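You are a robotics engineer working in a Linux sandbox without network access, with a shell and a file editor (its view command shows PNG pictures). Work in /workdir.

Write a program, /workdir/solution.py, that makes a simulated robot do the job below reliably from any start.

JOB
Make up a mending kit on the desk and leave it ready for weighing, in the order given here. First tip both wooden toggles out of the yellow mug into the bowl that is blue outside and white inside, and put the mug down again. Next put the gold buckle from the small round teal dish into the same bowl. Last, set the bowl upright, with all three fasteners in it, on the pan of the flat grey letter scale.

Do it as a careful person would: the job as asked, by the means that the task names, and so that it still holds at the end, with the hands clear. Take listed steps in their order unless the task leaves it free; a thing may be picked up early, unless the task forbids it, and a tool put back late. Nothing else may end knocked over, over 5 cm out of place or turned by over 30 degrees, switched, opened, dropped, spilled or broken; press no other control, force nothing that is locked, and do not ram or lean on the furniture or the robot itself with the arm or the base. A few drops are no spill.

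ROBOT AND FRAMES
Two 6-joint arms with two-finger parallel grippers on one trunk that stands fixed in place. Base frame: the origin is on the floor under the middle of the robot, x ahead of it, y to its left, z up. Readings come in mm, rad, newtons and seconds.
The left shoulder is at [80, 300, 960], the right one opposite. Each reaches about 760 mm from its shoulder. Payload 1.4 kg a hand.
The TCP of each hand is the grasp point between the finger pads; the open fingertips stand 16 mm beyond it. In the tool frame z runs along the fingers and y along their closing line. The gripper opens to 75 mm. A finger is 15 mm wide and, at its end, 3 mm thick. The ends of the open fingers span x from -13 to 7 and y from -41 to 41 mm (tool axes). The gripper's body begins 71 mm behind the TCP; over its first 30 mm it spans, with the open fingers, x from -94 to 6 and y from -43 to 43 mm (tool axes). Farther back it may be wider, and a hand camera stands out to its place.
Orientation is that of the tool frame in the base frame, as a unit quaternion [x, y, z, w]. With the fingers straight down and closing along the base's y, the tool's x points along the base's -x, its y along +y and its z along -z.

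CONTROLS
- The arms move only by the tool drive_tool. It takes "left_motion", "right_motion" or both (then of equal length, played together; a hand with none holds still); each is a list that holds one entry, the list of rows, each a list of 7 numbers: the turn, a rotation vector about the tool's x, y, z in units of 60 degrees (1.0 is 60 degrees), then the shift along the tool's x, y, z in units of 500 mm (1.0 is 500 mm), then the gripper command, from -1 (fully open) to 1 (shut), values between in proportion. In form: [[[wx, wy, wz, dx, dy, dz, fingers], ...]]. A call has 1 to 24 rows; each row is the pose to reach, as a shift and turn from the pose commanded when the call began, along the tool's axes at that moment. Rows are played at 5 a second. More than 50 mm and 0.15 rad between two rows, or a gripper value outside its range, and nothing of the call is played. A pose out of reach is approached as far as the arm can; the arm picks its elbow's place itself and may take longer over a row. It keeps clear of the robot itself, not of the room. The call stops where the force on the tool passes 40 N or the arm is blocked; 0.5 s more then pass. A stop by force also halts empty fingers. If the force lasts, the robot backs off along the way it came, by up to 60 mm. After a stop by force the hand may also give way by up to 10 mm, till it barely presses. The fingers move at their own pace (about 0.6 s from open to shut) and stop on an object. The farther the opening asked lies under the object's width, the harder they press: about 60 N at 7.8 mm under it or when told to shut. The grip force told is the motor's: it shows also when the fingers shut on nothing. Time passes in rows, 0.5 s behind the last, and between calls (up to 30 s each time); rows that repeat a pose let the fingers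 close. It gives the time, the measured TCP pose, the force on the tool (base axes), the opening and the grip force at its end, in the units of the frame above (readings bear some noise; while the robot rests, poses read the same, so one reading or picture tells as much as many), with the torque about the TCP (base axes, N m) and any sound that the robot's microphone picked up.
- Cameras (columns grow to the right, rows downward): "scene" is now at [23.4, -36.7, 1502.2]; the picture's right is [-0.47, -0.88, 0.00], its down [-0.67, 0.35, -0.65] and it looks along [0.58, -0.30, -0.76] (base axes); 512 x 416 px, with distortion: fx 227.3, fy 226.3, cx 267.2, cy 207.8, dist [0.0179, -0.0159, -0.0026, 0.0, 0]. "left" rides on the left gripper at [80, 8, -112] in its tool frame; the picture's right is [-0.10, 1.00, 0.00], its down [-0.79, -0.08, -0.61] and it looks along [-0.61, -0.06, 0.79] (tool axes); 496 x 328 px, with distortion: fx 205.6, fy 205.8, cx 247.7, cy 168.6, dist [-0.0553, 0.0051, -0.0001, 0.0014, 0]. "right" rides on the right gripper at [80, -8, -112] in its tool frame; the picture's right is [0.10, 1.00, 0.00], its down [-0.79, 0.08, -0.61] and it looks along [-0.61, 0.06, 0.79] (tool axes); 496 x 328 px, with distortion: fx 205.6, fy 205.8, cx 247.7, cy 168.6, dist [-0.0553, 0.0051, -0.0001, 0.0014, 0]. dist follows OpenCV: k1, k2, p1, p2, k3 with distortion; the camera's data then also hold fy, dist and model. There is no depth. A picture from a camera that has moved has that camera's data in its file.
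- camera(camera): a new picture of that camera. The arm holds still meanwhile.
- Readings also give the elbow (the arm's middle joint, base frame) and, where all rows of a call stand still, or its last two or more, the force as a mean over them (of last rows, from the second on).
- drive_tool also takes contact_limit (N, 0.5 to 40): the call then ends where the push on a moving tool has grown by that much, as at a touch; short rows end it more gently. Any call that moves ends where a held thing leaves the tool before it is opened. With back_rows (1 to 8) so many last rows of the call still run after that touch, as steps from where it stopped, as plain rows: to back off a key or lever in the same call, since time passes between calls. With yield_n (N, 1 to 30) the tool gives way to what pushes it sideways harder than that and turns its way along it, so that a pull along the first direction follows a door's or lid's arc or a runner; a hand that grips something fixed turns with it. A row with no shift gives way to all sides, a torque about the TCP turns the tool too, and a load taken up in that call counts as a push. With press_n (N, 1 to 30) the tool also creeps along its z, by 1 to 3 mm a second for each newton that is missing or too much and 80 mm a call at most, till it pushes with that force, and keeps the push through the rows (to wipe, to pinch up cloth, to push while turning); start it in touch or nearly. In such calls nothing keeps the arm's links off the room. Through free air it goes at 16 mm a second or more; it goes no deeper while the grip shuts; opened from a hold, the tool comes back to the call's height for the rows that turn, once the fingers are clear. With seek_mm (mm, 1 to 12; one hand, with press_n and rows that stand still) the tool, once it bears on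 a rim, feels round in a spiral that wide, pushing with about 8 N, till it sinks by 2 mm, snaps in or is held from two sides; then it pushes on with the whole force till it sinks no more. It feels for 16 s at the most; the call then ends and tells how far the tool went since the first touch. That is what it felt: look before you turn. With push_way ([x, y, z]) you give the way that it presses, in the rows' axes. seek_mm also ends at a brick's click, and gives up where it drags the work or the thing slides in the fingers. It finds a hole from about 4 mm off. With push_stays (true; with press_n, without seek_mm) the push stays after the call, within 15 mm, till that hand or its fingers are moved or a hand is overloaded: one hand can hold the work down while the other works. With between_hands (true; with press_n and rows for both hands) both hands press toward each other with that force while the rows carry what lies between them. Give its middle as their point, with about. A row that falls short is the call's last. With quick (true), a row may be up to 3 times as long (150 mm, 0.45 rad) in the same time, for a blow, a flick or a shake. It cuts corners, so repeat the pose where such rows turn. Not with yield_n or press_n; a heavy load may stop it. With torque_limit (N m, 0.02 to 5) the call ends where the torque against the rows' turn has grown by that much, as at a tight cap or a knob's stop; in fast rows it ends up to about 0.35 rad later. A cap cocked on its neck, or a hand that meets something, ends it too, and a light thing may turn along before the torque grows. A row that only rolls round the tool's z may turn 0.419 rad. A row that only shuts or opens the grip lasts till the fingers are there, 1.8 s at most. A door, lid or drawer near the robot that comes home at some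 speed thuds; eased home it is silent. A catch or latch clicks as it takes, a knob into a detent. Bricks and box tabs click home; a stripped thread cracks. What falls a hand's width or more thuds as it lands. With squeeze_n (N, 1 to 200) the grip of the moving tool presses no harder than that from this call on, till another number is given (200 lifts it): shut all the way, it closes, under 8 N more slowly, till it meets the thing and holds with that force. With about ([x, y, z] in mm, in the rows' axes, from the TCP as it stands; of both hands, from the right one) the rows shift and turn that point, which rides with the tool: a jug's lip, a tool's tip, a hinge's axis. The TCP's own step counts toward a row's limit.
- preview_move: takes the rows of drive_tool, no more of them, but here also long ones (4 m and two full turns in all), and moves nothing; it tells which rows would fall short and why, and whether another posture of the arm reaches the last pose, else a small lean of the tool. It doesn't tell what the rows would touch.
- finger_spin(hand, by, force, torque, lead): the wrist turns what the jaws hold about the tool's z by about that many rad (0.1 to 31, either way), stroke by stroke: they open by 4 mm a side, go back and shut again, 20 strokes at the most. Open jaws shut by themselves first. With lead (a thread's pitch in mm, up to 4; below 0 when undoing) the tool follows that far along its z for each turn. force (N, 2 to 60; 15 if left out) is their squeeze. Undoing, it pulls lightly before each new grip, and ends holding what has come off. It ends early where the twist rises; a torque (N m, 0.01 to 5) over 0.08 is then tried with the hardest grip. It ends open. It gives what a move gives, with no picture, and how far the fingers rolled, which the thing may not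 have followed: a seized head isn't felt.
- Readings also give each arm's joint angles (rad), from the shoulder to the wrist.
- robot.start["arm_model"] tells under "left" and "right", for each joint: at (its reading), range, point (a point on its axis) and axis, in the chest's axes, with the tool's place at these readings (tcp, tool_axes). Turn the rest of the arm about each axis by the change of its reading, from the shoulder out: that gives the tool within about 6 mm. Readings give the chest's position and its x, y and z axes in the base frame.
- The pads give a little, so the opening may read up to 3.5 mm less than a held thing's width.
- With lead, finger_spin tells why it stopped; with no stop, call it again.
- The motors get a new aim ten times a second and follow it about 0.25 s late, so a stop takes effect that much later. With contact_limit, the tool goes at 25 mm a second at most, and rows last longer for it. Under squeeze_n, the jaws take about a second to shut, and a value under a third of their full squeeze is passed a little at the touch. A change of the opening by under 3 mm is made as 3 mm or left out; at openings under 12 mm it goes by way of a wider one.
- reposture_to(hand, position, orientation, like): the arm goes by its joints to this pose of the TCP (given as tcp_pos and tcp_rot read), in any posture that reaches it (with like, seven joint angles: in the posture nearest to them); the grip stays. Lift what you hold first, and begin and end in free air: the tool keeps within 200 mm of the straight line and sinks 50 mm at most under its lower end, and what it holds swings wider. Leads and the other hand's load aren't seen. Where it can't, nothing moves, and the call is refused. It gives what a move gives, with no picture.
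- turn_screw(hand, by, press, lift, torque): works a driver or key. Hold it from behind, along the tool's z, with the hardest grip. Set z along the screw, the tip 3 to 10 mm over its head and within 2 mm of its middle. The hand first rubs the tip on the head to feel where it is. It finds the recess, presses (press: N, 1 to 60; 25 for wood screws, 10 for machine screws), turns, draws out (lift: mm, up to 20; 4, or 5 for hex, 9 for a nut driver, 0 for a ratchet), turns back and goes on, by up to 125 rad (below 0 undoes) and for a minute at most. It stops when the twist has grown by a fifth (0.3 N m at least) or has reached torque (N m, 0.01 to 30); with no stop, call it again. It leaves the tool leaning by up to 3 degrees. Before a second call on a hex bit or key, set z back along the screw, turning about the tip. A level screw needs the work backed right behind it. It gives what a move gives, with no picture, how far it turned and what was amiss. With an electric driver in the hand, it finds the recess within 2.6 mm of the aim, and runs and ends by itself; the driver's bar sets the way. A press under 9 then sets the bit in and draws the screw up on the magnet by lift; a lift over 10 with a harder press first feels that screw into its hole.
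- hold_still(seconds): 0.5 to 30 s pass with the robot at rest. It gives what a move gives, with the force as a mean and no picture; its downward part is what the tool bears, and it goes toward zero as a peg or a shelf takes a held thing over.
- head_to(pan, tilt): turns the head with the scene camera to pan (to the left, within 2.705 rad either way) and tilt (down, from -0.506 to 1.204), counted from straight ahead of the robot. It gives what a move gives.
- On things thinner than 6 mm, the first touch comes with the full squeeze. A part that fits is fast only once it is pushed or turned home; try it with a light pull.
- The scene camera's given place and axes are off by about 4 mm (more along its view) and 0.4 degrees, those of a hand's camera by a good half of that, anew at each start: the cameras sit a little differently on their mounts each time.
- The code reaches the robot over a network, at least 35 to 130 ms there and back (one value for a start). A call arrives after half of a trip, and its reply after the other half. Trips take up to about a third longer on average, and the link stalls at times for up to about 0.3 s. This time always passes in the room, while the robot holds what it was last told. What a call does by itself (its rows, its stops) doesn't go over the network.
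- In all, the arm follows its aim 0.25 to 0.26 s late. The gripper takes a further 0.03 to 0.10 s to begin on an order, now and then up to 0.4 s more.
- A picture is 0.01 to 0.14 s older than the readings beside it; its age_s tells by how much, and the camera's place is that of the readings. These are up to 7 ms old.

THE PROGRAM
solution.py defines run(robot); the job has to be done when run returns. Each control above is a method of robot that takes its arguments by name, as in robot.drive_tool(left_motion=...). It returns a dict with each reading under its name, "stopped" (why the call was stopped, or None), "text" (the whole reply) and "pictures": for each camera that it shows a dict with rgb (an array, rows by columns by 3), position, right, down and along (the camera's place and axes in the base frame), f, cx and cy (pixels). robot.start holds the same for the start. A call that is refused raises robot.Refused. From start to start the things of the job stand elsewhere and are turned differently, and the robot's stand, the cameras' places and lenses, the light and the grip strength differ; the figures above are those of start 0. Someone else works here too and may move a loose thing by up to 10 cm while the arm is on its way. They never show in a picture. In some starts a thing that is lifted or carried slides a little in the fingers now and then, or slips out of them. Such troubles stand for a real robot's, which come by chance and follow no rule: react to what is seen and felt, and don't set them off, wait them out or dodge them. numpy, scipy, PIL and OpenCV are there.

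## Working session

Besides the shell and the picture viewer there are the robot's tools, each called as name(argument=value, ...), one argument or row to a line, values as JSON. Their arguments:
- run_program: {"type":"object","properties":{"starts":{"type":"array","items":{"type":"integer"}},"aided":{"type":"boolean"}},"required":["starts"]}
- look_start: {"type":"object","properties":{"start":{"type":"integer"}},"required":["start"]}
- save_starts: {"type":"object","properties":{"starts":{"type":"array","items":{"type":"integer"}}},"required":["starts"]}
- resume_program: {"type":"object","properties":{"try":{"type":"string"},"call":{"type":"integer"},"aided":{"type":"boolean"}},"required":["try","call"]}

Start 0 reads:
clock: 0.0
left_tcp_pos: [306.6, 300.6, 1034.3]
left_tcp_rot: [0.0, 0.969, -0.001, 0.247]
left_wrist_force: [-0.3, -0.3, 0.0]
left_wrist_torque: [0.03, -0.03, -0.02]
left_gripper_width: 74.9
left_grasp_force: 0.0
left_joint angles: [-0.005, -0.367, 0.0, 1.939, 1.072, 1.567, -0.003]
left_elbow: [-15.1, 300.0, 1206.0]
right_tcp_pos: [257.6, -595.4, 888.3]
right_tcp_rot: [0.001, 1.0, -0.011, 0.002]
right_wrist_force: [0.0, 1.0, 1.1]
right_wrist_torque: [0.0, 0.03, 0.04]
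right_gripper_width: 74.9
right_grasp_force: 0.1
right_joint angles: [-0.88, 0.449, 0.0, 1.641, 1.031, 1.583, -0.878]
right_elbow: [146.1, -404.0, 1197.9]
chest position: [0.2, -0.1, 960.0]
chest axes: [[1.0, 0.0, 0.0], [0.0, 1.0, 0.0], [0.0, 0.0, 1.0]]
head pan, tilt: [-0.485, 0.86]
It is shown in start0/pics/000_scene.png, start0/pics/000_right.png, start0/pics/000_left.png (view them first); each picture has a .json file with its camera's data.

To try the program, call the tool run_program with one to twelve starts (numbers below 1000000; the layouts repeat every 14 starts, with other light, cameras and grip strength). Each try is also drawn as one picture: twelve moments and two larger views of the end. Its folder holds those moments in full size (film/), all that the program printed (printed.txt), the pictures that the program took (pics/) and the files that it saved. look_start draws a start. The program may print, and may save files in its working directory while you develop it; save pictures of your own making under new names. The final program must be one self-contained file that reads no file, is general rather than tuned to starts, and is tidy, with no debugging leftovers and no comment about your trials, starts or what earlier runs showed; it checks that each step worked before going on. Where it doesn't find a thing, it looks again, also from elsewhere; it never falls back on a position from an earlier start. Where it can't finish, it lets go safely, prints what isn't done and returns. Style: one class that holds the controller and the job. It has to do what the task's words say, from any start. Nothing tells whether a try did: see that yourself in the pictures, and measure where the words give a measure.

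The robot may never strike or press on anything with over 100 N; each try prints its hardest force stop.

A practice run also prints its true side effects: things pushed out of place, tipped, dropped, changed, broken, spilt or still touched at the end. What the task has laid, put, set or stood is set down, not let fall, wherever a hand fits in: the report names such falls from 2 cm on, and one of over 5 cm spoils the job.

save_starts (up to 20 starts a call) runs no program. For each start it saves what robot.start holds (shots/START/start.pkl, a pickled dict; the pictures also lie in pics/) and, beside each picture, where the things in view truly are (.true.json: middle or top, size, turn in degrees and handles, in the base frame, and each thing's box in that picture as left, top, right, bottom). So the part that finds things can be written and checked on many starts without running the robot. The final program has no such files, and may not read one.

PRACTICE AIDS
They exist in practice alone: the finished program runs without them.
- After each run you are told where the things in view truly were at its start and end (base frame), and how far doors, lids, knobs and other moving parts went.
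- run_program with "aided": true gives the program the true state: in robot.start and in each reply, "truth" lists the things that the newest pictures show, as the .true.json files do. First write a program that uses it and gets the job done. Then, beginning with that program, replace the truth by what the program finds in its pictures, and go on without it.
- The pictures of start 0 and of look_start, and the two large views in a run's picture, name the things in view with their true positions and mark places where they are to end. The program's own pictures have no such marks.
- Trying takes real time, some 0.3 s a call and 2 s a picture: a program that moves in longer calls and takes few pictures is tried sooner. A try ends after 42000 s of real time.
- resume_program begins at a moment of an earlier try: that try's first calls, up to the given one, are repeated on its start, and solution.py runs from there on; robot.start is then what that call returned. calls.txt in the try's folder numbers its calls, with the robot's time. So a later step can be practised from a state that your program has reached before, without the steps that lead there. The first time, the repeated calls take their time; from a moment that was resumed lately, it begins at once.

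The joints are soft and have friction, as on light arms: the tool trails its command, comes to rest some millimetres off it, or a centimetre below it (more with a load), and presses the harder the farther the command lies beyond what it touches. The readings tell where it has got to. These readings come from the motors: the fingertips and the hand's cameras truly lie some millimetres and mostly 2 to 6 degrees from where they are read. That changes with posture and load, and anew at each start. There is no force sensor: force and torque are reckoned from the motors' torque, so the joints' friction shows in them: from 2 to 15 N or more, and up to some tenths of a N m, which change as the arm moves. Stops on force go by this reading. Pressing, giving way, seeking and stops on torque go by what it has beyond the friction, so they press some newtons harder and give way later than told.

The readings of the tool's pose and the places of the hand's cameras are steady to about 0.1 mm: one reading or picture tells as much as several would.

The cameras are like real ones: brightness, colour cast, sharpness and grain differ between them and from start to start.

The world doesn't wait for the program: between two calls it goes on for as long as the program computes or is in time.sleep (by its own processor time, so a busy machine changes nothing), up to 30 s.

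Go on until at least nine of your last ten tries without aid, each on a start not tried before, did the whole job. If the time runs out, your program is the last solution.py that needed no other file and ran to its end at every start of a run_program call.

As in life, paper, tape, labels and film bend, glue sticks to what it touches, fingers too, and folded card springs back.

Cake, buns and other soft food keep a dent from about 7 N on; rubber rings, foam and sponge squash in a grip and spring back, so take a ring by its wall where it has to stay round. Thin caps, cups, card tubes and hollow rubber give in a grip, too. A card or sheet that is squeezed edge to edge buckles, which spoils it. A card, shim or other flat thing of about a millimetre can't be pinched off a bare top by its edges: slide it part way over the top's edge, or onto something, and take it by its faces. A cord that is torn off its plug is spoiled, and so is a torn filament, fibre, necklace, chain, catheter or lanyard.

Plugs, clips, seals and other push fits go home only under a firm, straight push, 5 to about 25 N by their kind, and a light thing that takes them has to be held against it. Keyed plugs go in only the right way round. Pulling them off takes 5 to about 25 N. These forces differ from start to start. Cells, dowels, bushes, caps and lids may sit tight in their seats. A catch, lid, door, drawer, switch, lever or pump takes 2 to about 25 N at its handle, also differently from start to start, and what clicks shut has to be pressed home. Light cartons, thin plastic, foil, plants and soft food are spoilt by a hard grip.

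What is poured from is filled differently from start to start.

```bash
cd /workdir; ls -laR . | head -50; cat start0/pics/*.json; nproc; free -g; python3 -c "import cv2, scipy, numpy; print(cv2.__version__, scipy.__version__, numpy.__version__)"
```

```text
.:
total 16
drwxr-xr-x  4 agent agent 4096 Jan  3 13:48 .
drwxr-xr-x 22 root  root  4096 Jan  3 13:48 ..
drwxr-xr-x  2 agent agent 4096 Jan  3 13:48 pics
drwxr-xr-x  3 agent agent 4096 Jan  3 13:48 start0

./pics:
total 8
drwxr-xr-x 2 agent agent 4096 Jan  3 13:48 .
drwxr-xr-x 4 agent agent 4096 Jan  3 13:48 ..

./start0:
total 12
drwxr-xr-x 3 agent agent 4096 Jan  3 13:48 .
drwxr-xr-x 4 agent agent 4096 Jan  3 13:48 ..
drwxr-xr-x 2 agent agent 4096 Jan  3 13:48 pics

./start0/pics:
total 784
drwxr-xr-x 2 agent agent   4096 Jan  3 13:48 .
drwxr-xr-x 3 agent agent   4096 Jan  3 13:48 ..
-rw-r--r-- 1 agent agent    276 Jan  1  1970 000_left.json
-rw-r--r-- 1 agent agent 254015 Jan  1  1970 000_left.png
-rw-r--r-- 1 agent agent    277 Jan  1  1970 000_right.json
-rw-r--r-- 1 agent agent 219867 Jan  1  1970 000_right.png
-rw-r--r-- 1 agent agent    272 Jan  1  1970 000_scene.json
-rw-r--r-- 1 agent agent 301288 Jan  1  1970 000_scene.png
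{"position": [182.4, 309.5, 1095.3], "right": [0.0857, 0.9953, 0.0442], "down": [0.3978, -0.0748, 0.9144], "along": [0.9135, -0.0607, -0.4023], "f": 205.6, "cx": 247.7, "cy": 168.6, "fy": 205.8, "dist": [-0.0553, 0.0051, -0.0001, 0.0014, 0], "model": "radial", "age_s": 0.042}{"position": [177.5, -600.8, 1001.0], "right": [-0.0944, 0.9952, -0.0239], "down": [0.7846, 0.0892, 0.6135], "along": [0.6127, 0.0392, -0.7893], "f": 205.6, "cx": 247.7, "cy": 168.6, "fy": 205.8, "dist": [-0.0553, 0.0051, -0.0001, 0.0014, 0], "model": "radial", "age_s": 0.049}{"position": [23.4, -36.7, 1502.2], "right": [-0.4668, -0.8843, 0.0], "down": [-0.6701, 0.3537, -0.6526], "along": [0.5771, -0.3046, -0.7577], "f": 227.3, "cx": 267.2, "cy": 207.8, "fy": 226.3, "dist": [0.0179, -0.0159, -0.0026, 0.0, 0], "model": "radial", "age_s": 0.024}2
               total        used        free      shared  buff/cache   available
Mem:               3           0           3           0           0           3
Swap:              0           0           0
4.12.0 1.16.1 2.3.5
```

View /workdir/start0/pics/000_scene.png

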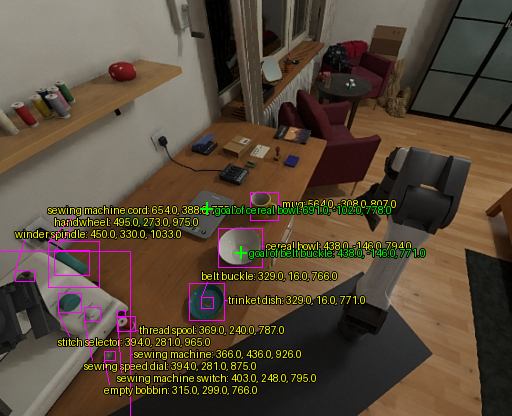

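View /workdir/start0/pics/000_right.png

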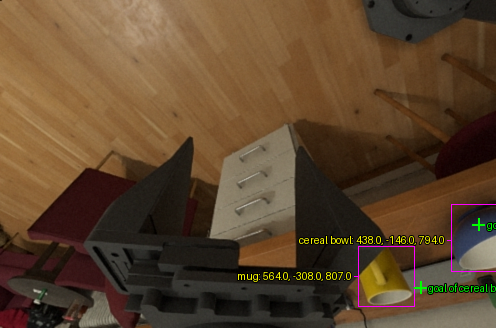

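View /workdir/start0/pics/000_left.png

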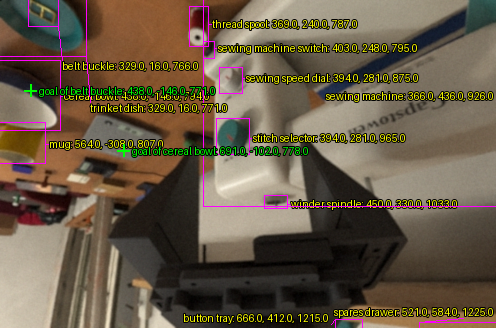

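save_starts(
  starts=[0,1,2,3,4,5,6,7,8,9,10,11,12,13,14,15,16,17,18,19],
)

```text
shots/0: start.pkl, pics/000_scene.true.json, pics/000_right.true.json, pics/000_left.true.json
shots/1: start.pkl, pics/000_scene.true.json, pics/000_right.true.json, pics/000_left.true.json
shots/2: start.pkl, pics/000_scene.true.json, pics/000_right.true.json, pics/000_left.true.json
shots/3: start.pkl, pics/000_scene.true.json, pics/000_right.true.json, pics/000_left.true.json
shots/4: start.pkl, pics/000_scene.true.json, pics/000_right.true.json, pics/000_left.true.json
shots/5: start.pkl, pics/000_scene.true.json, pics/000_right.true.json, pics/000_left.true.json
shots/6: start.pkl, pics/000_scene.true.json, pics/000_right.true.json, pics/000_left.true.json
shots/7: start.pkl, pics/000_scene.true.json, pics/000_right.true.json, pics/000_left.true.json
shots/8: start.pkl, pics/000_scene.true.json, pics/000_right.true.json, pics/000_left.true.json
shots/9: start.pkl, pics/000_scene.true.json, pics/000_right.true.json, pics/000_left.true.json
shots/10: start.pkl, pics/000_scene.true.json, pics/000_right.true.json, pics/000_left.true.json
shots/11: start.pkl, pics/000_scene.true.json, pics/000_right.true.json, pics/000_left.true.json
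shots/12: start.pkl, pics/000_scene.true.json, pics/000_right.true.json, pics/000_left.true.json
shots/13: start.pkl, pics/000_scene.true.json, pics/000_right.true.json, pics/000_left.true.json
shots/14: start.pkl, pics/000_scene.true.json, pics/000_right.true.json, pics/000_left.true.json
shots/15: start.pkl, pics/000_scene.true.json, pics/000_right.true.json, pics/000_left.true.json
shots/16: start.pkl, pics/000_scene.true.json, pics/000_right.true.json, pics/000_left.true.json
shots/17: start.pkl, pics/000_scene.true.json, pics/000_right.true.json, pics/000_left.true.json
shots/18: start.pkl, pics/000_scene.true.json, pics/000_right.true.json, pics/000_left.true.json
shots/19: start.pkl, pics/000_scene.true.json, pics/000_right.true.json, pics/000_left.true.json
```

```bash
cd /workdir; ls shots/0 shots/0/pics; cat shots/0/pics/000_scene.true.json; python3 -c "
import pickle
d=pickle.load(open('shots/0/start.pkl','rb'))
for k,v in d.items():
    if k=='pictures':
        for c,p in v.items(): print(c,{a:(b if a!='rgb' else b.shape) for a,b in p.items()})
    else: print(k,repr(v))
"
```

```text
shots/0:
pics
start.pkl

shots/0/pics:
000_left.json
000_left.png
000_left.true.json
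000_right.json
000_right.png
000_right.true.json
000_scene.json
000_scene.png
000_scene.true.json
{"time_s": 0.0, "things": [{"name": "mug", "centre": [564.0, -308.0, 807.0], "size": [116.0, 78.0, 95.0], "yaw": -142.0, "tilt": 0, "foot_top_z": [760.0, 855.0], "handles": [[522.0, -341.0, 815.0]], "box": [250, 192, 278, 220]}, {"name": "cereal bowl", "centre": [438.0, -146.0, 794.0], "size": [150.0, 148.0, 68.0], "yaw": -140.0, "tilt": 0, "foot_top_z": [760.0, 828.0], "box": [218, 228, 262, 267]}, {"name": "belt buckle", "centre": [329.0, 16.0, 766.0], "size": [32.0, 24.0, 4.0], "yaw": -142.0, "tilt": 0, "foot_top_z": [764.0, 768.0], "box": [201, 297, 213, 308]}, {"name": "letter scale pan", "top": [691.0, -102.0, 778.0], "size": [146.0, 140.0], "yaw": -142.0}, {"name": "stitch selector", "centre": [394.0, 281.0, 965.0], "handles": [[392.0, 280.0, 965.0]], "moves": "turns", "axis": [0.78, 0.62, 0.0], "pivot": [401.0, 287.0, 965.0], "now": 0.0, "shut_open": [0.0, 70.0], "box": [58, 293, 81, 312]}, {"name": "winder spindle", "centre": [450.0, 330.0, 1033.0], "moves": "turns", "axis": [0.0, 0.0, 1.0], "pivot": [450.0, 330.0, 1030.0], "now": 0.0, "shut_open": [0.0, 360.0], "box": [15, 270, 34, 281]}, {"name": "sewing speed dial", "centre": [394.0, 281.0, 875.0], "handles": [[392.0, 280.0, 875.0]], "moves": "turns", "axis": [0.78, 0.62, 0.0], "pivot": [401.0, 287.0, 875.0], "now": 0.0, "shut_open": [0.0, 70.0], "box": [84, 307, 100, 321]}, {"name": "handwheel", "centre": [495.0, 273.0, 975.0], "handles": [[496.0, 273.0, 975.0]], "moves": "turns", "axis": [0.62, -0.78, 0.0], "pivot": [494.0, 275.0, 975.0], "now": -0.0, "shut_open": [0.0, 360.0], "box": [54, 250, 89, 275]}, {"name": "sewing machine", "centre": [366.0, 436.0, 926.0], "size": [390.0, 170.0, 332.0], "yaw": -52.0, "tilt":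 0, "foot_top_z": [760.0, 1092.0], "box": [-17, 251, 130, 438]}, {"name": "thread spool", "centre": [369.0, 240.0, 787.0], "size": [25.0, 25.0, 55.0], "yaw": -99.0, "tilt": 0, "foot_top_z": [760.0, 815.0], "box": [117, 316, 135, 331]}, {"name": "sewing machine switch", "centre": [403.0, 248.0, 795.0], "handles": [[400.0, 245.0, 795.0]], "moves": "turns", "axis": [-0.62, 0.78, 0.0], "pivot": [405.0, 249.0, 796.0], "now": -0.0, "shut_open": [0.0, 20.0], "box": [117, 310, 125, 317]}, {"name": "empty bobbin", "centre": [315.0, 299.0, 766.0], "size": [20.0, 20.0, 12.0], "yaw": -142.0, "tilt": 0, "foot_top_z": [760.0, 772.0], "box": [104, 351, 115, 360]}, {"name": "trinket dish", "centre": [329.0, 16.0, 771.0], "size": [110.0, 105.0, 22.0], "yaw": -142.0, "tilt": 0, "foot_top_z": [760.0, 782.0], "box": [189, 283, 224, 320]}, {"name": "spares drawer", "centre": [521.0, 584.0, 1225.0], "handles": [[460.0, 536.0, 1226.0]], "moves": "slides", "axis": [-0.78, -0.62, 0.0], "now": 0.0, "shut_open": [0.0, 126.0]}, {"name": "button tray", "centre": [666.0, 412.0, 1215.0], "size": [160.0, 110.0, 30.0], "yaw": -52.0, "tilt": 0, "foot_top_z": [1200.0, 1230.0]}, {"name": "sewing machine cord", "centre": [654.0, 388.0, 775.0], "corners": [[752.0, 426.0, 790.0], [750.0, 429.0, 826.0], [528.0, 312.0, 790.0], [528.0, 312.0, 790.0]], "top_z": 840.0, "box": [48, 241, 99, 287]}]}stopped None
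text 'clock: 0.0\nleft_tcp_pos: [306.6, 300.6, 1034.3]\nleft_tcp_rot: [0.0, 0.969, -0.001, 0.247]\nleft_wrist_force: [-0.3, -0.3, 0.0]\nleft_wrist_torque: [0.03, -0.03, -0.02]\nleft_gripper_width: 74.9\nleft_grasp_force: 0.0\nleft_joint angles: [-0.005, -0.367, 0.0, 1.939, 1.072, 1.567, -0.003]\nleft_elbow: [-15.1, 300.0, 1206.0]\nright_tcp_pos: [257.6, -595.4, 888.3]\nright_tcp_rot: [0.001, 1.0, -0.011, 0.002]\nright_wrist_force: [0.0, 1.0, 1.1]\nright_wrist_torque: [0.0, 0.03, 0.04]\nright_gripper_width: 74.9\nright_grasp_force: 0.1\nright_joint angles: [-0.88, 0.449, 0.0, 1.641, 1.031, 1.583, -0.878]\nright_elbow: [146.1, -404.0, 1197.9]\nchest position: [0.2, -0.1, 960.0]\nchest axes: [[1.0, 0.0, 0.0], [0.0, 1.0, 0.0], [0.0, 0.0, 1.0]]\nhead pan, tilt: [-0.485, 0.86]'
clock 0.0
left_tcp_pos [306.6, 300.6, 1034.3]
left_tcp_rot [0.0, 0.969, -0.001, 0.247]
left_wrist_force [-0.3, -0.3, 0.0]
left_wrist_torque [0.03, -0.03, -0.02]
left_gripper_width 74.9
left_grasp_force 0.0
left_joint angles [-0.005, -0.367, 0.0, 1.939, 1.072, 1.567, -0.003]
left_elbow [-15.1, 300.0, 1206.0]
right_tcp_pos [257.6, -595.4, 888.3]
right_tcp_rot [0.001, 1.0, -0.011, 0.002]
right_wrist_force [0.0, 1.0, 1.1]
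right_wrist_torque [0.0, 0.03, 0.04]
right_gripper_width 74.9
right_grasp_force 0.1
right_joint angles [-0.88, 0.449, 0.0, 1.641, 1.031, 1.583, -0.878]
right_elbow [146.1, -404.0, 1197.9]
chest position [0.2, -0.1, 960.0]
chest axes [[1.0, 0.0, 0.0], [0.0, 1.0, 0.0], [0.0, 0.0, 1.0]]
head pan, tilt [-0.485, 0.86]
scene {'position': array([  23.4,  -36.7, 1502.2]), 'right': array([-0.4668, -0.8843,  0.    ]), 'down': array([-0.6701,  0.3537, -0.6526]), 'along': array([ 0.5771, -0.3046, -0.7577]), 'f': 227.3, 'cx': 267.2, 'cy': 207.8, 'fy': 226.3, 'dist': array([ 0.0179, -0.0159, -0.0026,  0.    ,  0.    ]), 'model': 'radial', 'age_s': 0.024, 'rgb': (416, 512, 3)}
right {'position': array([ 177.5, -600.8, 1001. ]), 'right': array([-0.0944,  0.9952, -0.0239]), 'down': array([0.7846, 0.0892, 0.6135]), 'along': array([ 0.6127,  0.0392, -0.7893]), 'f': 205.6, 'cx': 247.7, 'cy': 168.6, 'fy': 205.8, 'dist': array([-0.0553,  0.0051, -0.0001,  0.0014,  0.    ]), 'model': 'radial', 'age_s': 0.049, 'rgb': (328, 496, 3)}
left {'position': array([ 182.4,  309.5, 1095.3]), 'right': array([0.0857, 0.9953, 0.0442]), 'down': array([ 0.3978, -0.0748,  0.9144]), 'along': array([ 0.9135, -0.0607, -0.4023]), 'f': 205.6, 'cx': 247.7, 'cy': 168.6, 'fy': 205.8, 'dist': array([-0.0553,  0.0051, -0.0001,  0.0014,  0.    ]), 'model': 'radial', 'age_s': 0.042, 'rgb': (328, 496, 3)}
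arm_model {'left': {'at': [-0.00524, -0.36722, 0.0, 1.93836, 1.07146, 1.56661, -0.00297], 'range': [[-2.58309, 3.01942], [-1.53589, 2.05949], [0.0, 0.0], [0.03491, 3.05433], [-1.53589, 1.53589], [0.03491, 3.10669], [-2.05949, 2.05949]], 'point': [[60.0, 300.0, -40.9], [80.0, 300.1, 0.0], [80.0, 300.1, 0.0], [-14.8, 299.6, 246.4], [230.2, 300.9, 306.3], [300.3, 301.3, 260.2], [282.5, 301.0, 210.3]], 'axis': [[0.0, 0.0, -1.0], [-0.0053, 1.0, 0.0], [0.0, 0.0, 0.0], [-0.0053, 1.0, 0.0], [-0.0053, 1.0, 0.0], [0.878, 0.0046, 0.4786], [-0.4786, 0.0018, 0.878]], 'slides': [False, False, False, False, False, False, False], 'tcp': [306.6, 300.7, 74.3], 'tool_axes': [[-0.878, -0.0017, -0.4786], [-0.0006, 1.0, -0.0023], [0.4786, -0.0018, -0.878]]}, 'right': {'at': [-0.88017, 0.44785, 0.0, 1.64131, 1.03219, 1.58232, -0.8779], 'range': [[-2.58309, 3.01942], [-1.53589, 2.05949], [0.0, 0.0], [0.03491, 3.05433], [-1.53589, 1.53589], [0.03491, 3.10669], [-2.05949, 2.05949]], 'point': [[60.0, -300.0, -40.9], [72.8, -315.4, 0.0], [72.8, -315.4, 0.0], [145.6, -403.5, 238.0], [300.1, -590.5, 168.7], [326.2, -622.1, 95.5], [301.2, -592.4, 59.4]], 'axis': [[0.0, 0.0, 1.0], [0.7708, 0.6371, 0.0], [0.0, 0.0, 0.0], [0.7708, 0.6371, 0.0], [0.7708, 0.6371, 0.0], [-0.637, 0.7706, -0.0201], [0.0039, -0.0229, -0.9997]], 'slides': [False, False, False, False, False, False, False], 'tcp': [257.7, -595.3, -71.7], 'tool_axes': [[-1.0, 0.0023, -0.004], [0.0024, 0.9997, -0.0229], [0.0039, -0.0229, -0.9997]]}}
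```

```bash
cd /workdir; cat > show.py <<'E'
import pickle,json,sys
for s in range(20):
    d=pickle.load(open(f'shots/{s}/start.pkl','rb'))
    print('==',s,d['head pan, tilt'],d['left_tcp_pos'],d['right_tcp_pos'],d['chest position'], d['scene']['position'], d['scene']['f'], d['scene']['rgb'].shape, d['left']['f'], d['left']['rgb'].shape)
    T={}
    for c in ['scene','left','right']:
        for t in json.load(open(f'shots/{s}/pics/000_{c}.true.json'))['things']:
            T.setdefault(t['name'],t)
    for n,t in T.items():
        if n in('stitch selector','winder spindle','sewing speed dial','handwheel','sewing machine switch','spares drawer','sewing machine cord'): continue
        print('   ',n,t.get('centre',t.get('top')),t.get('size'),t.get('yaw'),t.get('foot_top_z'),t.get('handles',''))
E
python3 show.py
```

```text
Traceback (most recent call last):
  File "/workdir/show.py", line 4, in <module>
    print('==',s,d['head pan, tilt'],d['left_tcp_pos'],d['right_tcp_pos'],d['chest position'], d['scene']['position'], d['scene']['f'], d['scene']['rgb'].shape, d['left']['f'], d['left']['rgb'].shape)
                                                                                               ~^^^^^^^^^
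KeyError: 'scene'
```

```bash
cd /workdir; mkdir -p v; python3 -c "
import pickle,numpy as np,cv2
for k,rng in enumerate([range(0,6),range(6,12),range(12,18)]):
    ims=[]
    for s in rng:
        d=pickle.load(open(f'shots/{s}/start.pkl','rb'))
        im=d['scene']['rgb'][:,:,::-1].copy()
        cv2.putText(im,str(s),(5,25),0,0.9,(0,255,0),2)
        ims.append(im)
    cv2.imwrite(f'v/m{k}.png',np.vstack([np.hstack(ims[:3]),np.hstack(ims[3:])]))
"
```

```text
Traceback (most recent call last):
  File "<string>", line 7, in <module>
    im=d['scene']['rgb'][:,:,::-1].copy()
       ~^^^^^^^^^
KeyError: 'scene'
```

```bash
cd /workdir; sed -i "s/d\['scene'\]/d['pictures']['scene']/g; s/d\['left'\]/d['pictures']['left']/g" show.py; python3 show.py
```

```text
== 0 [-0.485, 0.86] [306.6, 300.6, 1034.3] [257.6, -595.4, 888.3] [0.2, -0.1, 960.0] [  23.4  -36.7 1502.2] 227.3 (416, 512, 3) 205.6 (328, 496, 3)
    mug [564.0, -308.0, 807.0] [116.0, 78.0, 95.0] -142.0 [760.0, 855.0] [[522.0, -341.0, 815.0]]
    cereal bowl [438.0, -146.0, 794.0] [150.0, 148.0, 68.0] -140.0 [760.0, 828.0] 
    belt buckle [329.0, 16.0, 766.0] [32.0, 24.0, 4.0] -142.0 [764.0, 768.0] 
    letter scale pan [691.0, -102.0, 778.0] [146.0, 140.0] -142.0 None 
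    sewing machine [366.0, 436.0, 926.0] [390.0, 170.0, 332.0] -52.0 [760.0, 1092.0] 
    thread spool [369.0, 240.0, 787.0] [25.0, 25.0, 55.0] -99.0 [760.0, 815.0] 
    empty bobbin [315.0, 299.0, 766.0] [20.0, 20.0, 12.0] -142.0 [760.0, 772.0] 
    trinket dish [329.0, 16.0, 771.0] [110.0, 105.0, 22.0] -142.0 [760.0, 782.0] 
    button tray [666.0, 412.0, 1215.0] [160.0, 110.0, 30.0] -52.0 [1200.0, 1230.0] 
== 1 [-0.023, 0.937] [386.5, 222.6, 885.4] [397.5, -299.6, 884.2] [0.0, 0.2, 959.9] [  28.2   -1.7 1496.2] 224.2 (416, 512, 3) 205.6 (328, 496, 3)
    mug [600.0, -203.0, 807.0] [116.0, 78.0, 95.0] -138.0 [760.0, 855.0] [[561.0, -239.0, 815.0]]
    cereal bowl [460.0, -95.0, 794.0] [150.0, 148.0, 68.0] 116.0 [760.0, 828.0] 
    belt buckle [345.0, 105.0, 766.0] [32.0, 24.0, 4.0] -138.0 [764.0, 768.0] 
    letter scale pan [714.0, 11.0, 778.0] [146.0, 140.0] -138.0 None 
    thread spool [369.0, 330.0, 787.0] [25.0, 25.0, 55.0] -95.0 [760.0, 815.0] 
    trinket dish [345.0, 105.0, 771.0] [110.0, 105.0, 22.0] -138.0 [760.0, 782.0] 
    empty bobbin [312.0, 386.0, 766.0] [20.0, 20.0, 12.0] -138.0 [760.0, 772.0] 
    sewing machine [354.0, 525.0, 926.0] [390.0, 170.0, 332.0] -48.0 [760.0, 1092.0] 
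    letter scale tare button [603.0, 51.0, 779.0] None None None [[603.0, 51.0, 781.0]]
    stapler [742.0, 277.0, 776.0] [150.0, 38.0, 32.0] -128.0 [760.0, 792.0] 
    stapler arm [741.0, 276.0, 801.0] None None None [[767.0, 309.0, 816.0]]
    letter scale [702.0, 24.0, 769.0] [170.0, 220.0, 18.0] -138.0 [760.0, 778.0] 
== 2 [0.122, 0.922] [308.6, 300.1, 884.7] [398.8, -303.3, 884.3] [-0.1, 0.0, 959.7] [  28.6    9.2 1497.5] 221.3 (416, 512, 3) 205.6 (328, 496, 3)
    mug [581.0, -204.0, 807.0] [116.0, 78.0, 95.0] -140.0 [760.0, 855.0] [[540.0, -239.0, 815.0]]
    cereal bowl [411.0, -40.0, 794.0] [150.0, 148.0, 68.0] -62.0 [760.0, 828.0] 
    belt buckle [338.0, 114.0, 766.0] [32.0, 24.0, 4.0] -140.0 [764.0, 768.0] 
    letter scale pan [703.0, 5.0, 778.0] [146.0, 140.0] -140.0 None 
    thread spool [372.0, 338.0, 787.0] [25.0, 25.0, 55.0] -97.0 [760.0, 815.0] 
    empty bobbin [317.0, 396.0, 766.0] [20.0, 20.0, 12.0] -140.0 [760.0, 772.0] 
    trinket dish [338.0, 114.0, 771.0] [110.0, 105.0, 22.0] -140.0 [760.0, 782.0] 
    sewing machine [365.0, 534.0, 926.0] [390.0, 170.0, 332.0] -50.0 [760.0, 1092.0] 
    letter scale tare button [595.0, 49.0, 779.0] None None None [[595.0, 49.0, 781.0]]
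    stapler [743.0, 270.0, 776.0] [150.0, 38.0, 32.0] -130.0 [760.0, 792.0] 
    stapler arm [742.0, 268.0, 801.0] None None None [[768.0, 300.0, 816.0]]
== 3 [-0.342, 1.093] [398.3, 300.0, 885.6] [396.9, -299.4, 884.5] [-0.1, 0.2, 960.0] [  14.5  -21.5 1485.5] 224.8 (416, 512, 3) 205.6 (328, 496, 3)
    mug [542.0, -210.0, 807.0] [116.0, 78.0, 95.0] -177.0 [760.0, 855.0] [[488.0, -214.0, 815.0]]
    cereal bowl [505.0, -16.0, 794.0] [150.0, 148.0, 68.0] 137.0 [760.0, 828.0] 
    belt buckle [536.0, 190.0, 766.0] [32.0, 24.0, 4.0] -177.0 [764.0, 768.0] 
    letter scale pan [765.0, -115.0, 778.0] [146.0, 140.0] -177.0 None 
    trinket dish [536.0, 190.0, 771.0] [110.0, 105.0, 22.0] -177.0 [760.0, 782.0] 
    thread spool [697.0, 350.0, 787.0] [25.0, 25.0, 55.0] -134.0 [760.0, 815.0] 
    ink pad [582.0, -589.0, 766.0] [85.0, 60.0, 12.0] -87.0 [760.0, 772.0] 
    rubber stamp [662.0, -584.0, 794.0] [50.0, 26.0, 68.0] -87.0 [760.0, 828.0] 
    flat battery [754.0, -453.0, 766.0] [50.0, 13.0, 13.0] -173.0 [760.0, 773.0] 
    battery charger [784.0, -357.0, 776.0] [100.0, 110.0, 32.0] -87.0 [760.0, 792.0] 
    charger contact 1 [811.0, -322.0, 790.0] None None None 
    charger contact 2 [813.0, -344.0, 790.0] None None None 
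== 4 [0.175, 0.892] [248.3, 313.0, 879.2] [242.6, -313.5, 876.1] [-0.0, 0.0, 959.9] [  29.5   13.3 1499.7] 242.6 (416, 512, 3) 205.6 (328, 496, 3)
    mug [669.0, 262.0, 807.0] [116.0, 78.0, 95.0] -89.0 [760.0, 855.0] [[670.0, 209.0, 815.0]]
    cereal bowl [490.0, 250.0, 794.0] [150.0, 148.0, 68.0] 135.0 [760.0, 828.0] 
    belt buckle [268.0, 271.0, 766.0] [32.0, 24.0, 4.0] -89.0 [764.0, 768.0] 
    letter scale pan [581.0, 488.0, 778.0] [146.0, 140.0] -89.0 None 
    trinket dish [268.0, 271.0, 771.0] [110.0, 105.0, 22.0] -89.0 [760.0, 782.0] 
    letter scale tare button [479.0, 431.0, 779.0] None None None [[479.0, 431.0, 781.0]]
    sewing machine [-43.0, 554.0, 926.0] [390.0, 170.0, 332.0] 1.0 [760.0, 1092.0] 
    letter scale [564.0, 488.0, 769.0] [170.0, 220.0, 18.0] -89.0 [760.0, 778.0] 
    stapler [399.0, 684.0, 776.0] [150.0, 38.0, 32.0] -79.0 [760.0, 792.0] 
    stapler arm [399.0, 683.0, 801.0] None None None [[391.0, 723.0, 816.0]]
== 5 [-0.075, 1.002] [298.9, 246.4, 884.9] [398.0, -299.4, 884.0] [-0.1, -0.0, 960.1] [  24.    -5.3 1491.6] 256.8 (416, 512, 3) 205.6 (328, 496, 3)
    mug [622.0, -290.0, 807.0] [116.0, 78.0, 95.0] -140.0 [760.0, 855.0] [[581.0, -325.0, 815.0]]
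    cereal bowl [472.0, -142.0, 794.0] [150.0, 148.0, 68.0] -95.0 [760.0, 828.0] 
    belt buckle [379.0, 28.0, 766.0] [32.0, 24.0, 4.0] -140.0 [764.0, 768.0] 
    letter scale pan [744.0, -81.0, 778.0] [146.0, 140.0] -140.0 None 
    empty bobbin [357.0, 310.0, 766.0] [20.0, 20.0, 12.0] -140.0 [760.0, 772.0] 
    thread spool [412.0, 252.0, 787.0] [25.0, 25.0, 55.0] -97.0 [760.0, 815.0] 
    sewing machine [405.0, 448.0, 926.0] [390.0, 170.0, 332.0] -50.0 [760.0, 1092.0] 
    trinket dish [379.0, 28.0, 771.0] [110.0, 105.0, 22.0] -140.0 [760.0, 782.0] 
    bobbin cover [263.0, 505.0, 830.0] None None None [[252.0, 496.0, 832.0]]
    wound bobbin [271.0, 512.0, 822.0] [20.0, 20.0, 12.0] -140.0 [816.0, 828.0] 
    sewing start key [271.0, 512.0, 950.0] None None None [[269.0, 511.0, 950.0]]
    needle bar [295.0, 532.0, 898.0] None None None 
== 6 [0.133, 1.127] [397.3, 300.9, 885.1] [399.0, -303.4, 884.4] [0.0, 0.0, 960.0] [  15.2    8.1 1483.3] 222.9 (416, 512, 3) 205.6 (328, 496, 3)
    mug [507.0, -137.0, 807.0] [116.0, 78.0, 95.0] 179.0 [760.0, 855.0] [[453.0, -136.0, 815.0]]
    cereal bowl [488.0, 23.0, 794.0] [150.0, 148.0, 68.0] -25.0 [760.0, 828.0] 
    belt buckle [533.0, 262.0, 766.0] [32.0, 24.0, 4.0] 179.0 [764.0, 768.0] 
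    letter scale pan [736.0, -60.0, 778.0] [146.0, 140.0] 179.0 None 
    trinket dish [533.0, 262.0, 771.0] [110.0, 105.0, 22.0] 179.0 [760.0, 782.0] 
    ink pad [516.0, -518.0, 766.0] [85.0, 60.0, 12.0] -91.0 [760.0, 772.0] 
    rubber stamp [596.0, -519.0, 794.0] [50.0, 26.0, 68.0] -91.0 [760.0, 828.0] 
    flat battery [699.0, -397.0, 766.0] [50.0, 13.0, 13.0] -178.0 [760.0, 773.0] 
    thread spool [706.0, 408.0, 787.0] [25.0, 25.0, 55.0] -139.0 [760.0, 815.0] 
    battery charger [736.0, -302.0, 776.0] [100.0, 110.0, 32.0] -91.0 [760.0, 792.0] 
    charger contact 3 [765.0, -314.0, 790.0] None None None 
    charger contact 2 [766.0, -292.0, 790.0] None None None 
    charger contact 4 [765.0, -336.0, 790.0] None None None 
    charger contact 1 [766.0, -270.0, 790.0] None None None 
== 7 [0.101, 0.984] [398.2, 300.5, 884.9] [397.6, -303.3, 883.2] [0.0, -0.0, 959.9] [  25.     7.1 1492.9] 236.2 (416, 512, 3) 205.6 (328, 496, 3)
    mug [656.0, -133.0, 807.0] [116.0, 78.0, 95.0] -129.0 [760.0, 855.0] [[623.0, -175.0, 815.0]]
    cereal bowl [461.0, 7.0, 794.0] [150.0, 148.0, 68.0] -136.0 [760.0, 828.0] 
    belt buckle [355.0, 131.0, 766.0] [32.0, 24.0, 4.0] -129.0 [764.0, 768.0] 
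    letter scale pan [735.0, 96.0, 778.0] [146.0, 140.0] -129.0 None 
    thread spool [345.0, 357.0, 787.0] [25.0, 25.0, 55.0] -86.0 [760.0, 815.0] 
    empty bobbin [279.0, 403.0, 766.0] [20.0, 20.0, 12.0] -129.0 [760.0, 772.0] 
    trinket dish [355.0, 131.0, 771.0] [110.0, 105.0, 22.0] -129.0 [760.0, 782.0] 
    sewing machine [299.0, 548.0, 926.0] [390.0, 170.0, 332.0] -39.0 [760.0, 1092.0] 
    letter scale tare button [619.0, 118.0, 779.0] None None None [[619.0, 118.0, 781.0]]
    stapler [721.0, 363.0, 776.0] [150.0, 38.0, 32.0] -119.0 [760.0, 792.0] 
    stapler arm [720.0, 362.0, 801.0] None None None [[740.0, 398.0, 816.0]]
    bobbin cover [149.0, 576.0, 830.0] None None None [[140.0, 566.0, 832.0]]
== 8 [-0.11, 1.133] [498.5, 296.7, 866.3] [393.9, -299.7, 884.3] [-0.1, -0.1, 959.9] [  15.    -6.7 1483.1] 237.0 (416, 512, 3) 205.6 (328, 496, 3)
    mug [593.0, -212.0, 807.0] [116.0, 78.0, 95.0] -139.0 [760.0, 855.0] [[552.0, -248.0, 815.0]]
    cereal bowl [473.0, -112.0, 794.0] [150.0, 148.0, 68.0] 103.0 [760.0, 828.0] 
    belt buckle [343.0, 101.0, 766.0] [32.0, 24.0, 4.0] -139.0 [764.0, 768.0] 
    letter scale pan [710.0, -1.0, 778.0] [146.0, 140.0] -139.0 None 
    thread spool [372.0, 325.0, 787.0] [25.0, 25.0, 55.0] -96.0 [760.0, 815.0] 
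    empty bobbin [316.0, 382.0, 766.0] [20.0, 20.0, 12.0] -139.0 [760.0, 772.0] 
    sewing machine [361.0, 521.0, 926.0] [390.0, 170.0, 332.0] -49.0 [760.0, 1092.0] 
    stapler arm [743.0, 264.0, 801.0] None None None [[769.0, 296.0, 816.0]]
    stapler [744.0, 265.0, 776.0] [150.0, 38.0, 32.0] -129.0 [760.0, 792.0] 
    trinket dish [343.0, 101.0, 771.0] [110.0, 105.0, 22.0] -139.0 [760.0, 782.0] 
    letter scale tare button [601.0, 41.0, 779.0] None None None [[601.0, 41.0, 781.0]]
    letter scale [699.0, 13.0, 769.0] [170.0, 220.0, 18.0] -139.0 [760.0, 778.0] 
== 9 [0.084, 1.033] [497.1, 298.5, 863.8] [394.5, -302.9, 884.0] [-0.2, -0.1, 960.0] [  22.     5.7 1489.4] 220.1 (416, 512, 3) 205.6 (328, 496, 3)
    mug [646.0, -177.0, 807.0] [116.0, 78.0, 95.0] -128.0 [760.0, 855.0] [[613.0, -219.0, 815.0]]
    cereal bowl [514.0, -92.0, 794.0] [150.0, 148.0, 68.0] 26.0 [760.0, 828.0] 
    belt buckle [343.0, 85.0, 766.0] [32.0, 24.0, 4.0] -128.0 [764.0, 768.0] 
    letter scale pan [722.0, 53.0, 778.0] [146.0, 140.0] -128.0 None 
    thread spool [330.0, 311.0, 787.0] [25.0, 25.0, 55.0] -85.0 [760.0, 815.0] 
    stapler arm [706.0, 319.0, 801.0] None None None [[725.0, 356.0, 816.0]]
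    stapler [706.0, 320.0, 776.0] [150.0, 38.0, 32.0] -118.0 [760.0, 792.0] 
    empty bobbin [264.0, 357.0, 766.0] [20.0, 20.0, 12.0] -128.0 [760.0, 772.0] 
    letter scale tare button [607.0, 74.0, 779.0] None None None [[607.0, 74.0, 781.0]]
    sewing machine [282.0, 501.0, 926.0] [390.0, 170.0, 332.0] -38.0 [760.0, 1092.0] 
    trinket dish [343.0, 85.0, 771.0] [110.0, 105.0, 22.0] -128.0 [760.0, 782.0] 
    letter scale [708.0, 64.0, 769.0] [170.0, 220.0, 18.0] -128.0 [760.0, 778.0] 
    sewing machine plug [665.0, 592.0, 870.0] [36.0, 40.0, 43.0] -38.0 [850.0, 890.0] 
== 10 [0.03, 1.004] [393.1, 298.9, 890.4] [397.7, -303.2, 884.4] [0.1, -0.2, 960.2] [  24.1    2.1 1491.4] 268.8 (416, 512, 3) 205.6 (328, 496, 3)
    mug [437.0, -206.0, 807.0] [116.0, 78.0, 95.0] -175.0 [760.0, 855.0] [[384.0, -211.0, 815.0]]
    cereal bowl [433.0, -18.0, 794.0] [150.0, 148.0, 68.0] -139.0 [760.0, 828.0] 
    belt buckle [417.0, 194.0, 766.0] [32.0, 24.0, 4.0] -175.0 [764.0, 768.0] 
    letter scale pan [656.0, -103.0, 778.0] [146.0, 140.0] -175.0 None 
    trinket dish [417.0, 194.0, 771.0] [110.0, 105.0, 22.0] -175.0 [760.0, 782.0] 
    thread spool [571.0, 359.0, 787.0] [25.0, 25.0, 55.0] -132.0 [760.0, 815.0] 
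    battery charger [684.0, -343.0, 776.0] [100.0, 110.0, 32.0] -85.0 [760.0, 792.0] 
    ink pad [491.0, -583.0, 766.0] [85.0, 60.0, 12.0] -85.0 [760.0, 772.0] 
    charger contact 1 [710.0, -308.0, 790.0] None None None 
    charger contact 2 [712.0, -329.0, 790.0] None None None 
    charger contact 3 [714.0, -351.0, 790.0] None None None 
    rubber stamp [571.0, -575.0, 794.0] [50.0, 26.0, 68.0] -85.0 [760.0, 828.0] 
== 11 [-0.183, 0.864] [295.8, 245.3, 883.3] [397.8, -302.6, 884.7] [0.0, -0.2, 960.0] [  30.9  -14.3 1501.8] 272.2 (416, 512, 3) 205.6 (328, 496, 3)
    mug [599.0, -284.0, 807.0] [116.0, 78.0, 95.0] -139.0 [760.0, 855.0] [[558.0, -319.0, 815.0]]
    cereal bowl [457.0, -132.0, 794.0] [150.0, 148.0, 68.0] 114.0 [760.0, 828.0] 
    belt buckle [351.0, 30.0, 766.0] [32.0, 24.0, 4.0] -139.0 [764.0, 768.0] 
    letter scale pan [718.0, -74.0, 778.0] [146.0, 140.0] -139.0 None 
    thread spool [382.0, 255.0, 787.0] [25.0, 25.0, 55.0] -97.0 [760.0, 815.0] 
    empty bobbin [326.0, 312.0, 766.0] [20.0, 20.0, 12.0] -139.0 [760.0, 772.0] 
    sewing machine [372.0, 451.0, 926.0] [390.0, 170.0, 332.0] -49.0 [760.0, 1092.0] 
    trinket dish [351.0, 30.0, 771.0] [110.0, 105.0, 22.0] -139.0 [760.0, 782.0] 
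    bobbin cover [230.0, 506.0, 830.0] None None None [[219.0, 497.0, 832.0]]
    wound bobbin [238.0, 513.0, 822.0] [20.0, 20.0, 12.0] -139.0 [816.0, 828.0] 
    presser foot [268.0, 540.0, 848.0] None None None 
== 12 [0.248, 1.019] [301.9, 299.8, 888.3] [397.2, -302.7, 884.6] [0.0, -0.0, 960.0] [  21.    17.  1490.4] 236.7 (416, 512, 3) 205.6 (328, 496, 3)
    mug [663.0, -158.0, 807.0] [116.0, 78.0, 95.0] -130.0 [760.0, 855.0] [[629.0, -199.0, 815.0]]
    cereal bowl [561.0, -23.0, 794.0] [150.0, 148.0, 68.0] -119.0 [760.0, 828.0] 
    belt buckle [367.0, 112.0, 766.0] [32.0, 24.0, 4.0] -130.0 [764.0, 768.0] 
    letter scale pan [746.0, 70.0, 778.0] [146.0, 140.0] -130.0 None 
    thread spool [361.0, 339.0, 787.0] [25.0, 25.0, 55.0] -87.0 [760.0, 815.0] 
    empty bobbin [296.0, 386.0, 766.0] [20.0, 20.0, 12.0] -130.0 [760.0, 772.0] 
    sewing machine [319.0, 530.0, 926.0] [390.0, 170.0, 332.0] -40.0 [760.0, 1092.0] 
    trinket dish [367.0, 112.0, 771.0] [110.0, 105.0, 22.0] -130.0 [760.0, 782.0] 
    stapler [737.0, 337.0, 776.0] [150.0, 38.0, 32.0] -120.0 [760.0, 792.0] 
    stapler arm [737.0, 336.0, 801.0] None None None [[757.0, 372.0, 816.0]]
== 13 [0.241, 0.841] [396.9, 300.1, 885.3] [396.6, -302.7, 884.5] [-0.1, -0.0, 959.9] [  31.2   19.  1503.7] 251.8 (416, 512, 3) 205.6 (328, 496, 3)
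    mug [461.0, -151.0, 807.0] [116.0, 78.0, 95.0] 177.0 [760.0, 855.0] [[407.0, -148.0, 815.0]]
    cereal bowl [494.0, 90.0, 794.0] [150.0, 148.0, 68.0] -84.0 [760.0, 828.0] 
    belt buckle [502.0, 247.0, 766.0] [32.0, 24.0, 4.0] 177.0 [764.0, 768.0] 
    letter scale pan [693.0, -82.0, 778.0] [146.0, 140.0] 177.0 None 
    trinket dish [502.0, 247.0, 771.0] [110.0, 105.0, 22.0] 177.0 [760.0, 782.0] 
    ink pad [457.0, -531.0, 766.0] [85.0, 60.0, 12.0] -93.0 [760.0, 772.0] 
    rubber stamp [537.0, -536.0, 794.0] [50.0, 26.0, 68.0] -93.0 [760.0, 828.0] 
    battery charger [684.0, -324.0, 776.0] [100.0, 110.0, 32.0] -93.0 [760.0, 792.0] 
    thread spool [680.0, 387.0, 787.0] [25.0, 25.0, 55.0] -141.0 [760.0, 815.0] 
    charger contact 1 [715.0, -293.0, 790.0] None None None 
    payment slip [645.0, -562.0, 760.0] [105.0, 74.0, 1.0] -93.0 [760.0, 761.0] 
    letter scale tare button [644.0, 25.0, 779.0] None None None [[644.0, 25.0, 781.0]]
    letter scale [694.0, -64.0, 769.0] [170.0, 220.0, 18.0] 177.0 [760.0, 778.0] 
== 14 [-0.127, 1.08] [306.5, 298.1, 1033.8] [257.4, -595.0, 888.6] [0.1, 0.0, 960.1] [  18.4   -8.3 1486.3] 268.7 (416, 512, 3) 205.6 (328, 496, 3)
    mug [564.0, -308.0, 807.0] [116.0, 78.0, 95.0] -142.0 [760.0, 855.0] [[522.0, -341.0, 815.0]]
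    cereal bowl [438.0, -146.0, 794.0] [150.0, 148.0, 68.0] -140.0 [760.0, 828.0] 
    belt buckle [329.0, 16.0, 766.0] [32.0, 24.0, 4.0] -142.0 [764.0, 768.0] 
    letter scale pan [691.0, -102.0, 778.0] [146.0, 140.0] -142.0 None 
    sewing machine [366.0, 436.0, 926.0] [390.0, 170.0, 332.0] -52.0 [760.0, 1092.0] 
    sewing start key [235.0, 504.0, 950.0] None None None [[233.0, 502.0, 950.0]]
    thread spool [369.0, 240.0, 787.0] [25.0, 25.0, 55.0] -99.0 [760.0, 815.0] 
    needle bar [259.0, 523.0, 898.0] None None None 
    empty bobbin [315.0, 299.0, 766.0] [20.0, 20.0, 12.0] -142.0 [760.0, 772.0] 
    bobbin cover [226.0, 497.0, 830.0] None None None [[215.0, 488.0, 832.0]]
    wound bobbin [235.0, 503.0, 822.0] [20.0, 20.0, 12.0] -142.0 [816.0, 828.0] 
== 15 [-0.072, 1.005] [387.1, 224.2, 885.6] [397.3, -299.5, 884.3] [-0.1, 0.0, 960.0] [  23.8   -5.  1491.3] 262.6 (416, 512, 3) 205.6 (328, 496, 3)
    mug [600.0, -203.0, 807.0] [116.0, 78.0, 95.0] -138.0 [760.0, 855.0] [[561.0, -239.0, 815.0]]
    cereal bowl [460.0, -95.0, 794.0] [150.0, 148.0, 68.0] 116.0 [760.0, 828.0] 
    belt buckle [345.0, 105.0, 766.0] [32.0, 24.0, 4.0] -138.0 [764.0, 768.0] 
    letter scale pan [714.0, 11.0, 778.0] [146.0, 140.0] -138.0 None 
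    thread spool [369.0, 330.0, 787.0] [25.0, 25.0, 55.0] -95.0 [760.0, 815.0] 
    trinket dish [345.0, 105.0, 771.0] [110.0, 105.0, 22.0] -138.0 [760.0, 782.0] 
    empty bobbin [312.0, 386.0, 766.0] [20.0, 20.0, 12.0] -138.0 [760.0, 772.0] 
    sewing machine [354.0, 525.0, 926.0] [390.0, 170.0, 332.0] -48.0 [760.0, 1092.0] 
    letter scale tare button [603.0, 51.0, 779.0] None None None [[603.0, 51.0, 781.0]]
    stapler [742.0, 277.0, 776.0] [150.0, 38.0, 32.0] -128.0 [760.0, 792.0] 
    stapler arm [741.0, 276.0, 801.0] None None None [[767.0, 309.0, 816.0]]
    letter scale [702.0, 24.0, 769.0] [170.0, 220.0, 18.0] -138.0 [760.0, 778.0] 
== 16 [-0.099, 1.005] [308.9, 301.1, 885.1] [398.6, -300.8, 884.2] [-0.1, -0.1, 960.1] [  23.7   -6.9 1491.4] 282.5 (416, 512, 3) 205.6 (328, 496, 3)
    mug [581.0, -204.0, 807.0] [116.0, 78.0, 95.0] -140.0 [760.0, 855.0] [[540.0, -239.0, 815.0]]
    cereal bowl [411.0, -40.0, 794.0] [150.0, 148.0, 68.0] -62.0 [760.0, 828.0] 
    belt buckle [338.0, 114.0, 766.0] [32.0, 24.0, 4.0] -140.0 [764.0, 768.0] 
    letter scale pan [703.0, 5.0, 778.0] [146.0, 140.0] -140.0 None 
    thread spool [372.0, 338.0, 787.0] [25.0, 25.0, 55.0] -97.0 [760.0, 815.0] 
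    empty bobbin [317.0, 396.0, 766.0] [20.0, 20.0, 12.0] -140.0 [760.0, 772.0] 
    trinket dish [338.0, 114.0, 771.0] [110.0, 105.0, 22.0] -140.0 [760.0, 782.0] 
    sewing machine [365.0, 534.0, 926.0] [390.0, 170.0, 332.0] -50.0 [760.0, 1092.0] 
    letter scale tare button [595.0, 49.0, 779.0] None None None [[595.0, 49.0, 781.0]]
    stapler [743.0, 270.0, 776.0] [150.0, 38.0, 32.0] -130.0 [760.0, 792.0] 
    stapler arm [742.0, 268.0, 801.0] None None None [[768.0, 300.0, 816.0]]
    letter scale [692.0, 18.0, 769.0] [170.0, 220.0, 18.0] -140.0 [760.0, 778.0] 
== 17 [0.058, 1.058] [398.7, 303.8, 886.2] [397.1, -299.4, 884.4] [-0.0, -0.2, 960.0] [  20.5    3.8 1487.8] 241.3 (416, 512, 3) 205.6 (328, 496, 3)
    mug [542.0, -210.0, 807.0] [116.0, 78.0, 95.0] -177.0 [760.0, 855.0] [[488.0, -214.0, 815.0]]
    cereal bowl [505.0, -16.0, 794.0] [150.0, 148.0, 68.0] 137.0 [760.0, 828.0] 
    belt buckle [536.0, 190.0, 766.0] [32.0, 24.0, 4.0] -177.0 [764.0, 768.0] 
    letter scale pan [765.0, -115.0, 778.0] [146.0, 140.0] -177.0 None 
    trinket dish [536.0, 190.0, 771.0] [110.0, 105.0, 22.0] -177.0 [760.0, 782.0] 
    thread spool [697.0, 350.0, 787.0] [25.0, 25.0, 55.0] -134.0 [760.0, 815.0] 
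    ink pad [582.0, -589.0, 766.0] [85.0, 60.0, 12.0] -87.0 [760.0, 772.0] 
    rubber stamp [662.0, -584.0, 794.0] [50.0, 26.0, 68.0] -87.0 [760.0, 828.0] 
    flat battery [754.0, -453.0, 766.0] [50.0, 13.0, 13.0] -173.0 [760.0, 773.0] 
    battery charger [784.0, -357.0, 776.0] [100.0, 110.0, 32.0] -87.0 [760.0, 792.0] 
    charger contact 1 [811.0, -322.0, 790.0] None None None 
    charger contact 2 [813.0, -344.0, 790.0] None None None 
== 18 [0.728, 1.063] [248.4, 313.1, 879.1] [242.5, -313.5, 876.2] [0.1, -0.1, 960.2] [   3.5   44.  1487.4] 255.1 (416, 512, 3) 205.6 (328, 496, 3)
    mug [669.0, 262.0, 807.0] [116.0, 78.0, 95.0] -89.0 [760.0, 855.0] [[670.0, 209.0, 815.0]]
    cereal bowl [490.0, 250.0, 794.0] [150.0, 148.0, 68.0] 135.0 [760.0, 828.0] 
    belt buckle [268.0, 271.0, 766.0] [32.0, 24.0, 4.0] -89.0 [764.0, 768.0] 
    letter scale pan [581.0, 488.0, 778.0] [146.0, 140.0] -89.0 None 
    trinket dish [268.0, 271.0, 771.0] [110.0, 105.0, 22.0] -89.0 [760.0, 782.0] 
    letter scale tare button [479.0, 431.0, 779.0] None None None [[479.0, 431.0, 781.0]]
    sewing machine [-43.0, 554.0, 926.0] [390.0, 170.0, 332.0] 1.0 [760.0, 1092.0] 
    letter scale [564.0, 488.0, 769.0] [170.0, 220.0, 18.0] -89.0 [760.0, 778.0] 
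    stapler [399.0, 684.0, 776.0] [150.0, 38.0, 32.0] -79.0 [760.0, 792.0] 
    stapler arm [399.0, 683.0, 801.0] None None None [[391.0, 723.0, 816.0]]
== 19 [-0.079, 0.969] [299.0, 245.6, 884.9] [398.0, -301.0, 884.4] [-0.1, 0.2, 960.1] [  26.    -5.7 1493.9] 267.1 (416, 512, 3) 205.6 (328, 496, 3)
    mug [622.0, -290.0, 807.0] [116.0, 78.0, 95.0] -140.0 [760.0, 855.0] [[581.0, -325.0, 815.0]]
    cereal bowl [472.0, -142.0, 794.0] [150.0, 148.0, 68.0] -95.0 [760.0, 828.0] 
    belt buckle [379.0, 28.0, 766.0] [32.0, 24.0, 4.0] -140.0 [764.0, 768.0] 
    letter scale pan [744.0, -81.0, 778.0] [146.0, 140.0] -140.0 None 
    empty bobbin [357.0, 310.0, 766.0] [20.0, 20.0, 12.0] -140.0 [760.0, 772.0] 
    thread spool [412.0, 252.0, 787.0] [25.0, 25.0, 55.0] -97.0 [760.0, 815.0] 
    sewing machine [405.0, 448.0, 926.0] [390.0, 170.0, 332.0] -50.0 [760.0, 1092.0] 
    trinket dish [379.0, 28.0, 771.0] [110.0, 105.0, 22.0] -140.0 [760.0, 782.0] 
    bobbin cover [263.0, 505.0, 830.0] None None None [[252.0, 496.0, 832.0]]
    wound bobbin [271.0, 512.0, 822.0] [20.0, 20.0, 12.0] -140.0 [816.0, 828.0] 
    sewing start key [271.0, 512.0, 950.0] None None None [[269.0, 511.0, 950.0]]
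    needle bar [295.0, 532.0, 898.0] None None None 
```

```bash
cd /workdir; mkdir -p v; python3 -c "
import pickle,numpy as np,cv2
for k,rng in enumerate([range(0,6),range(6,12),range(12,18)]):
    ims=[]
    for s in rng:
        d=pickle.load(open(f'shots/{s}/start.pkl','rb'))
        im=d['pictures']['scene']['rgb'][:,:,::-1].copy()
        cv2.putText(im,str(s),(5,25),0,0.9,(0,255,0),2)
        ims.append(im)
    cv2.imwrite(f'v/m{k}.png',np.vstack([np.hstack(ims[:3]),np.hstack(ims[3:])]))
"
```

```text
(no output)
```

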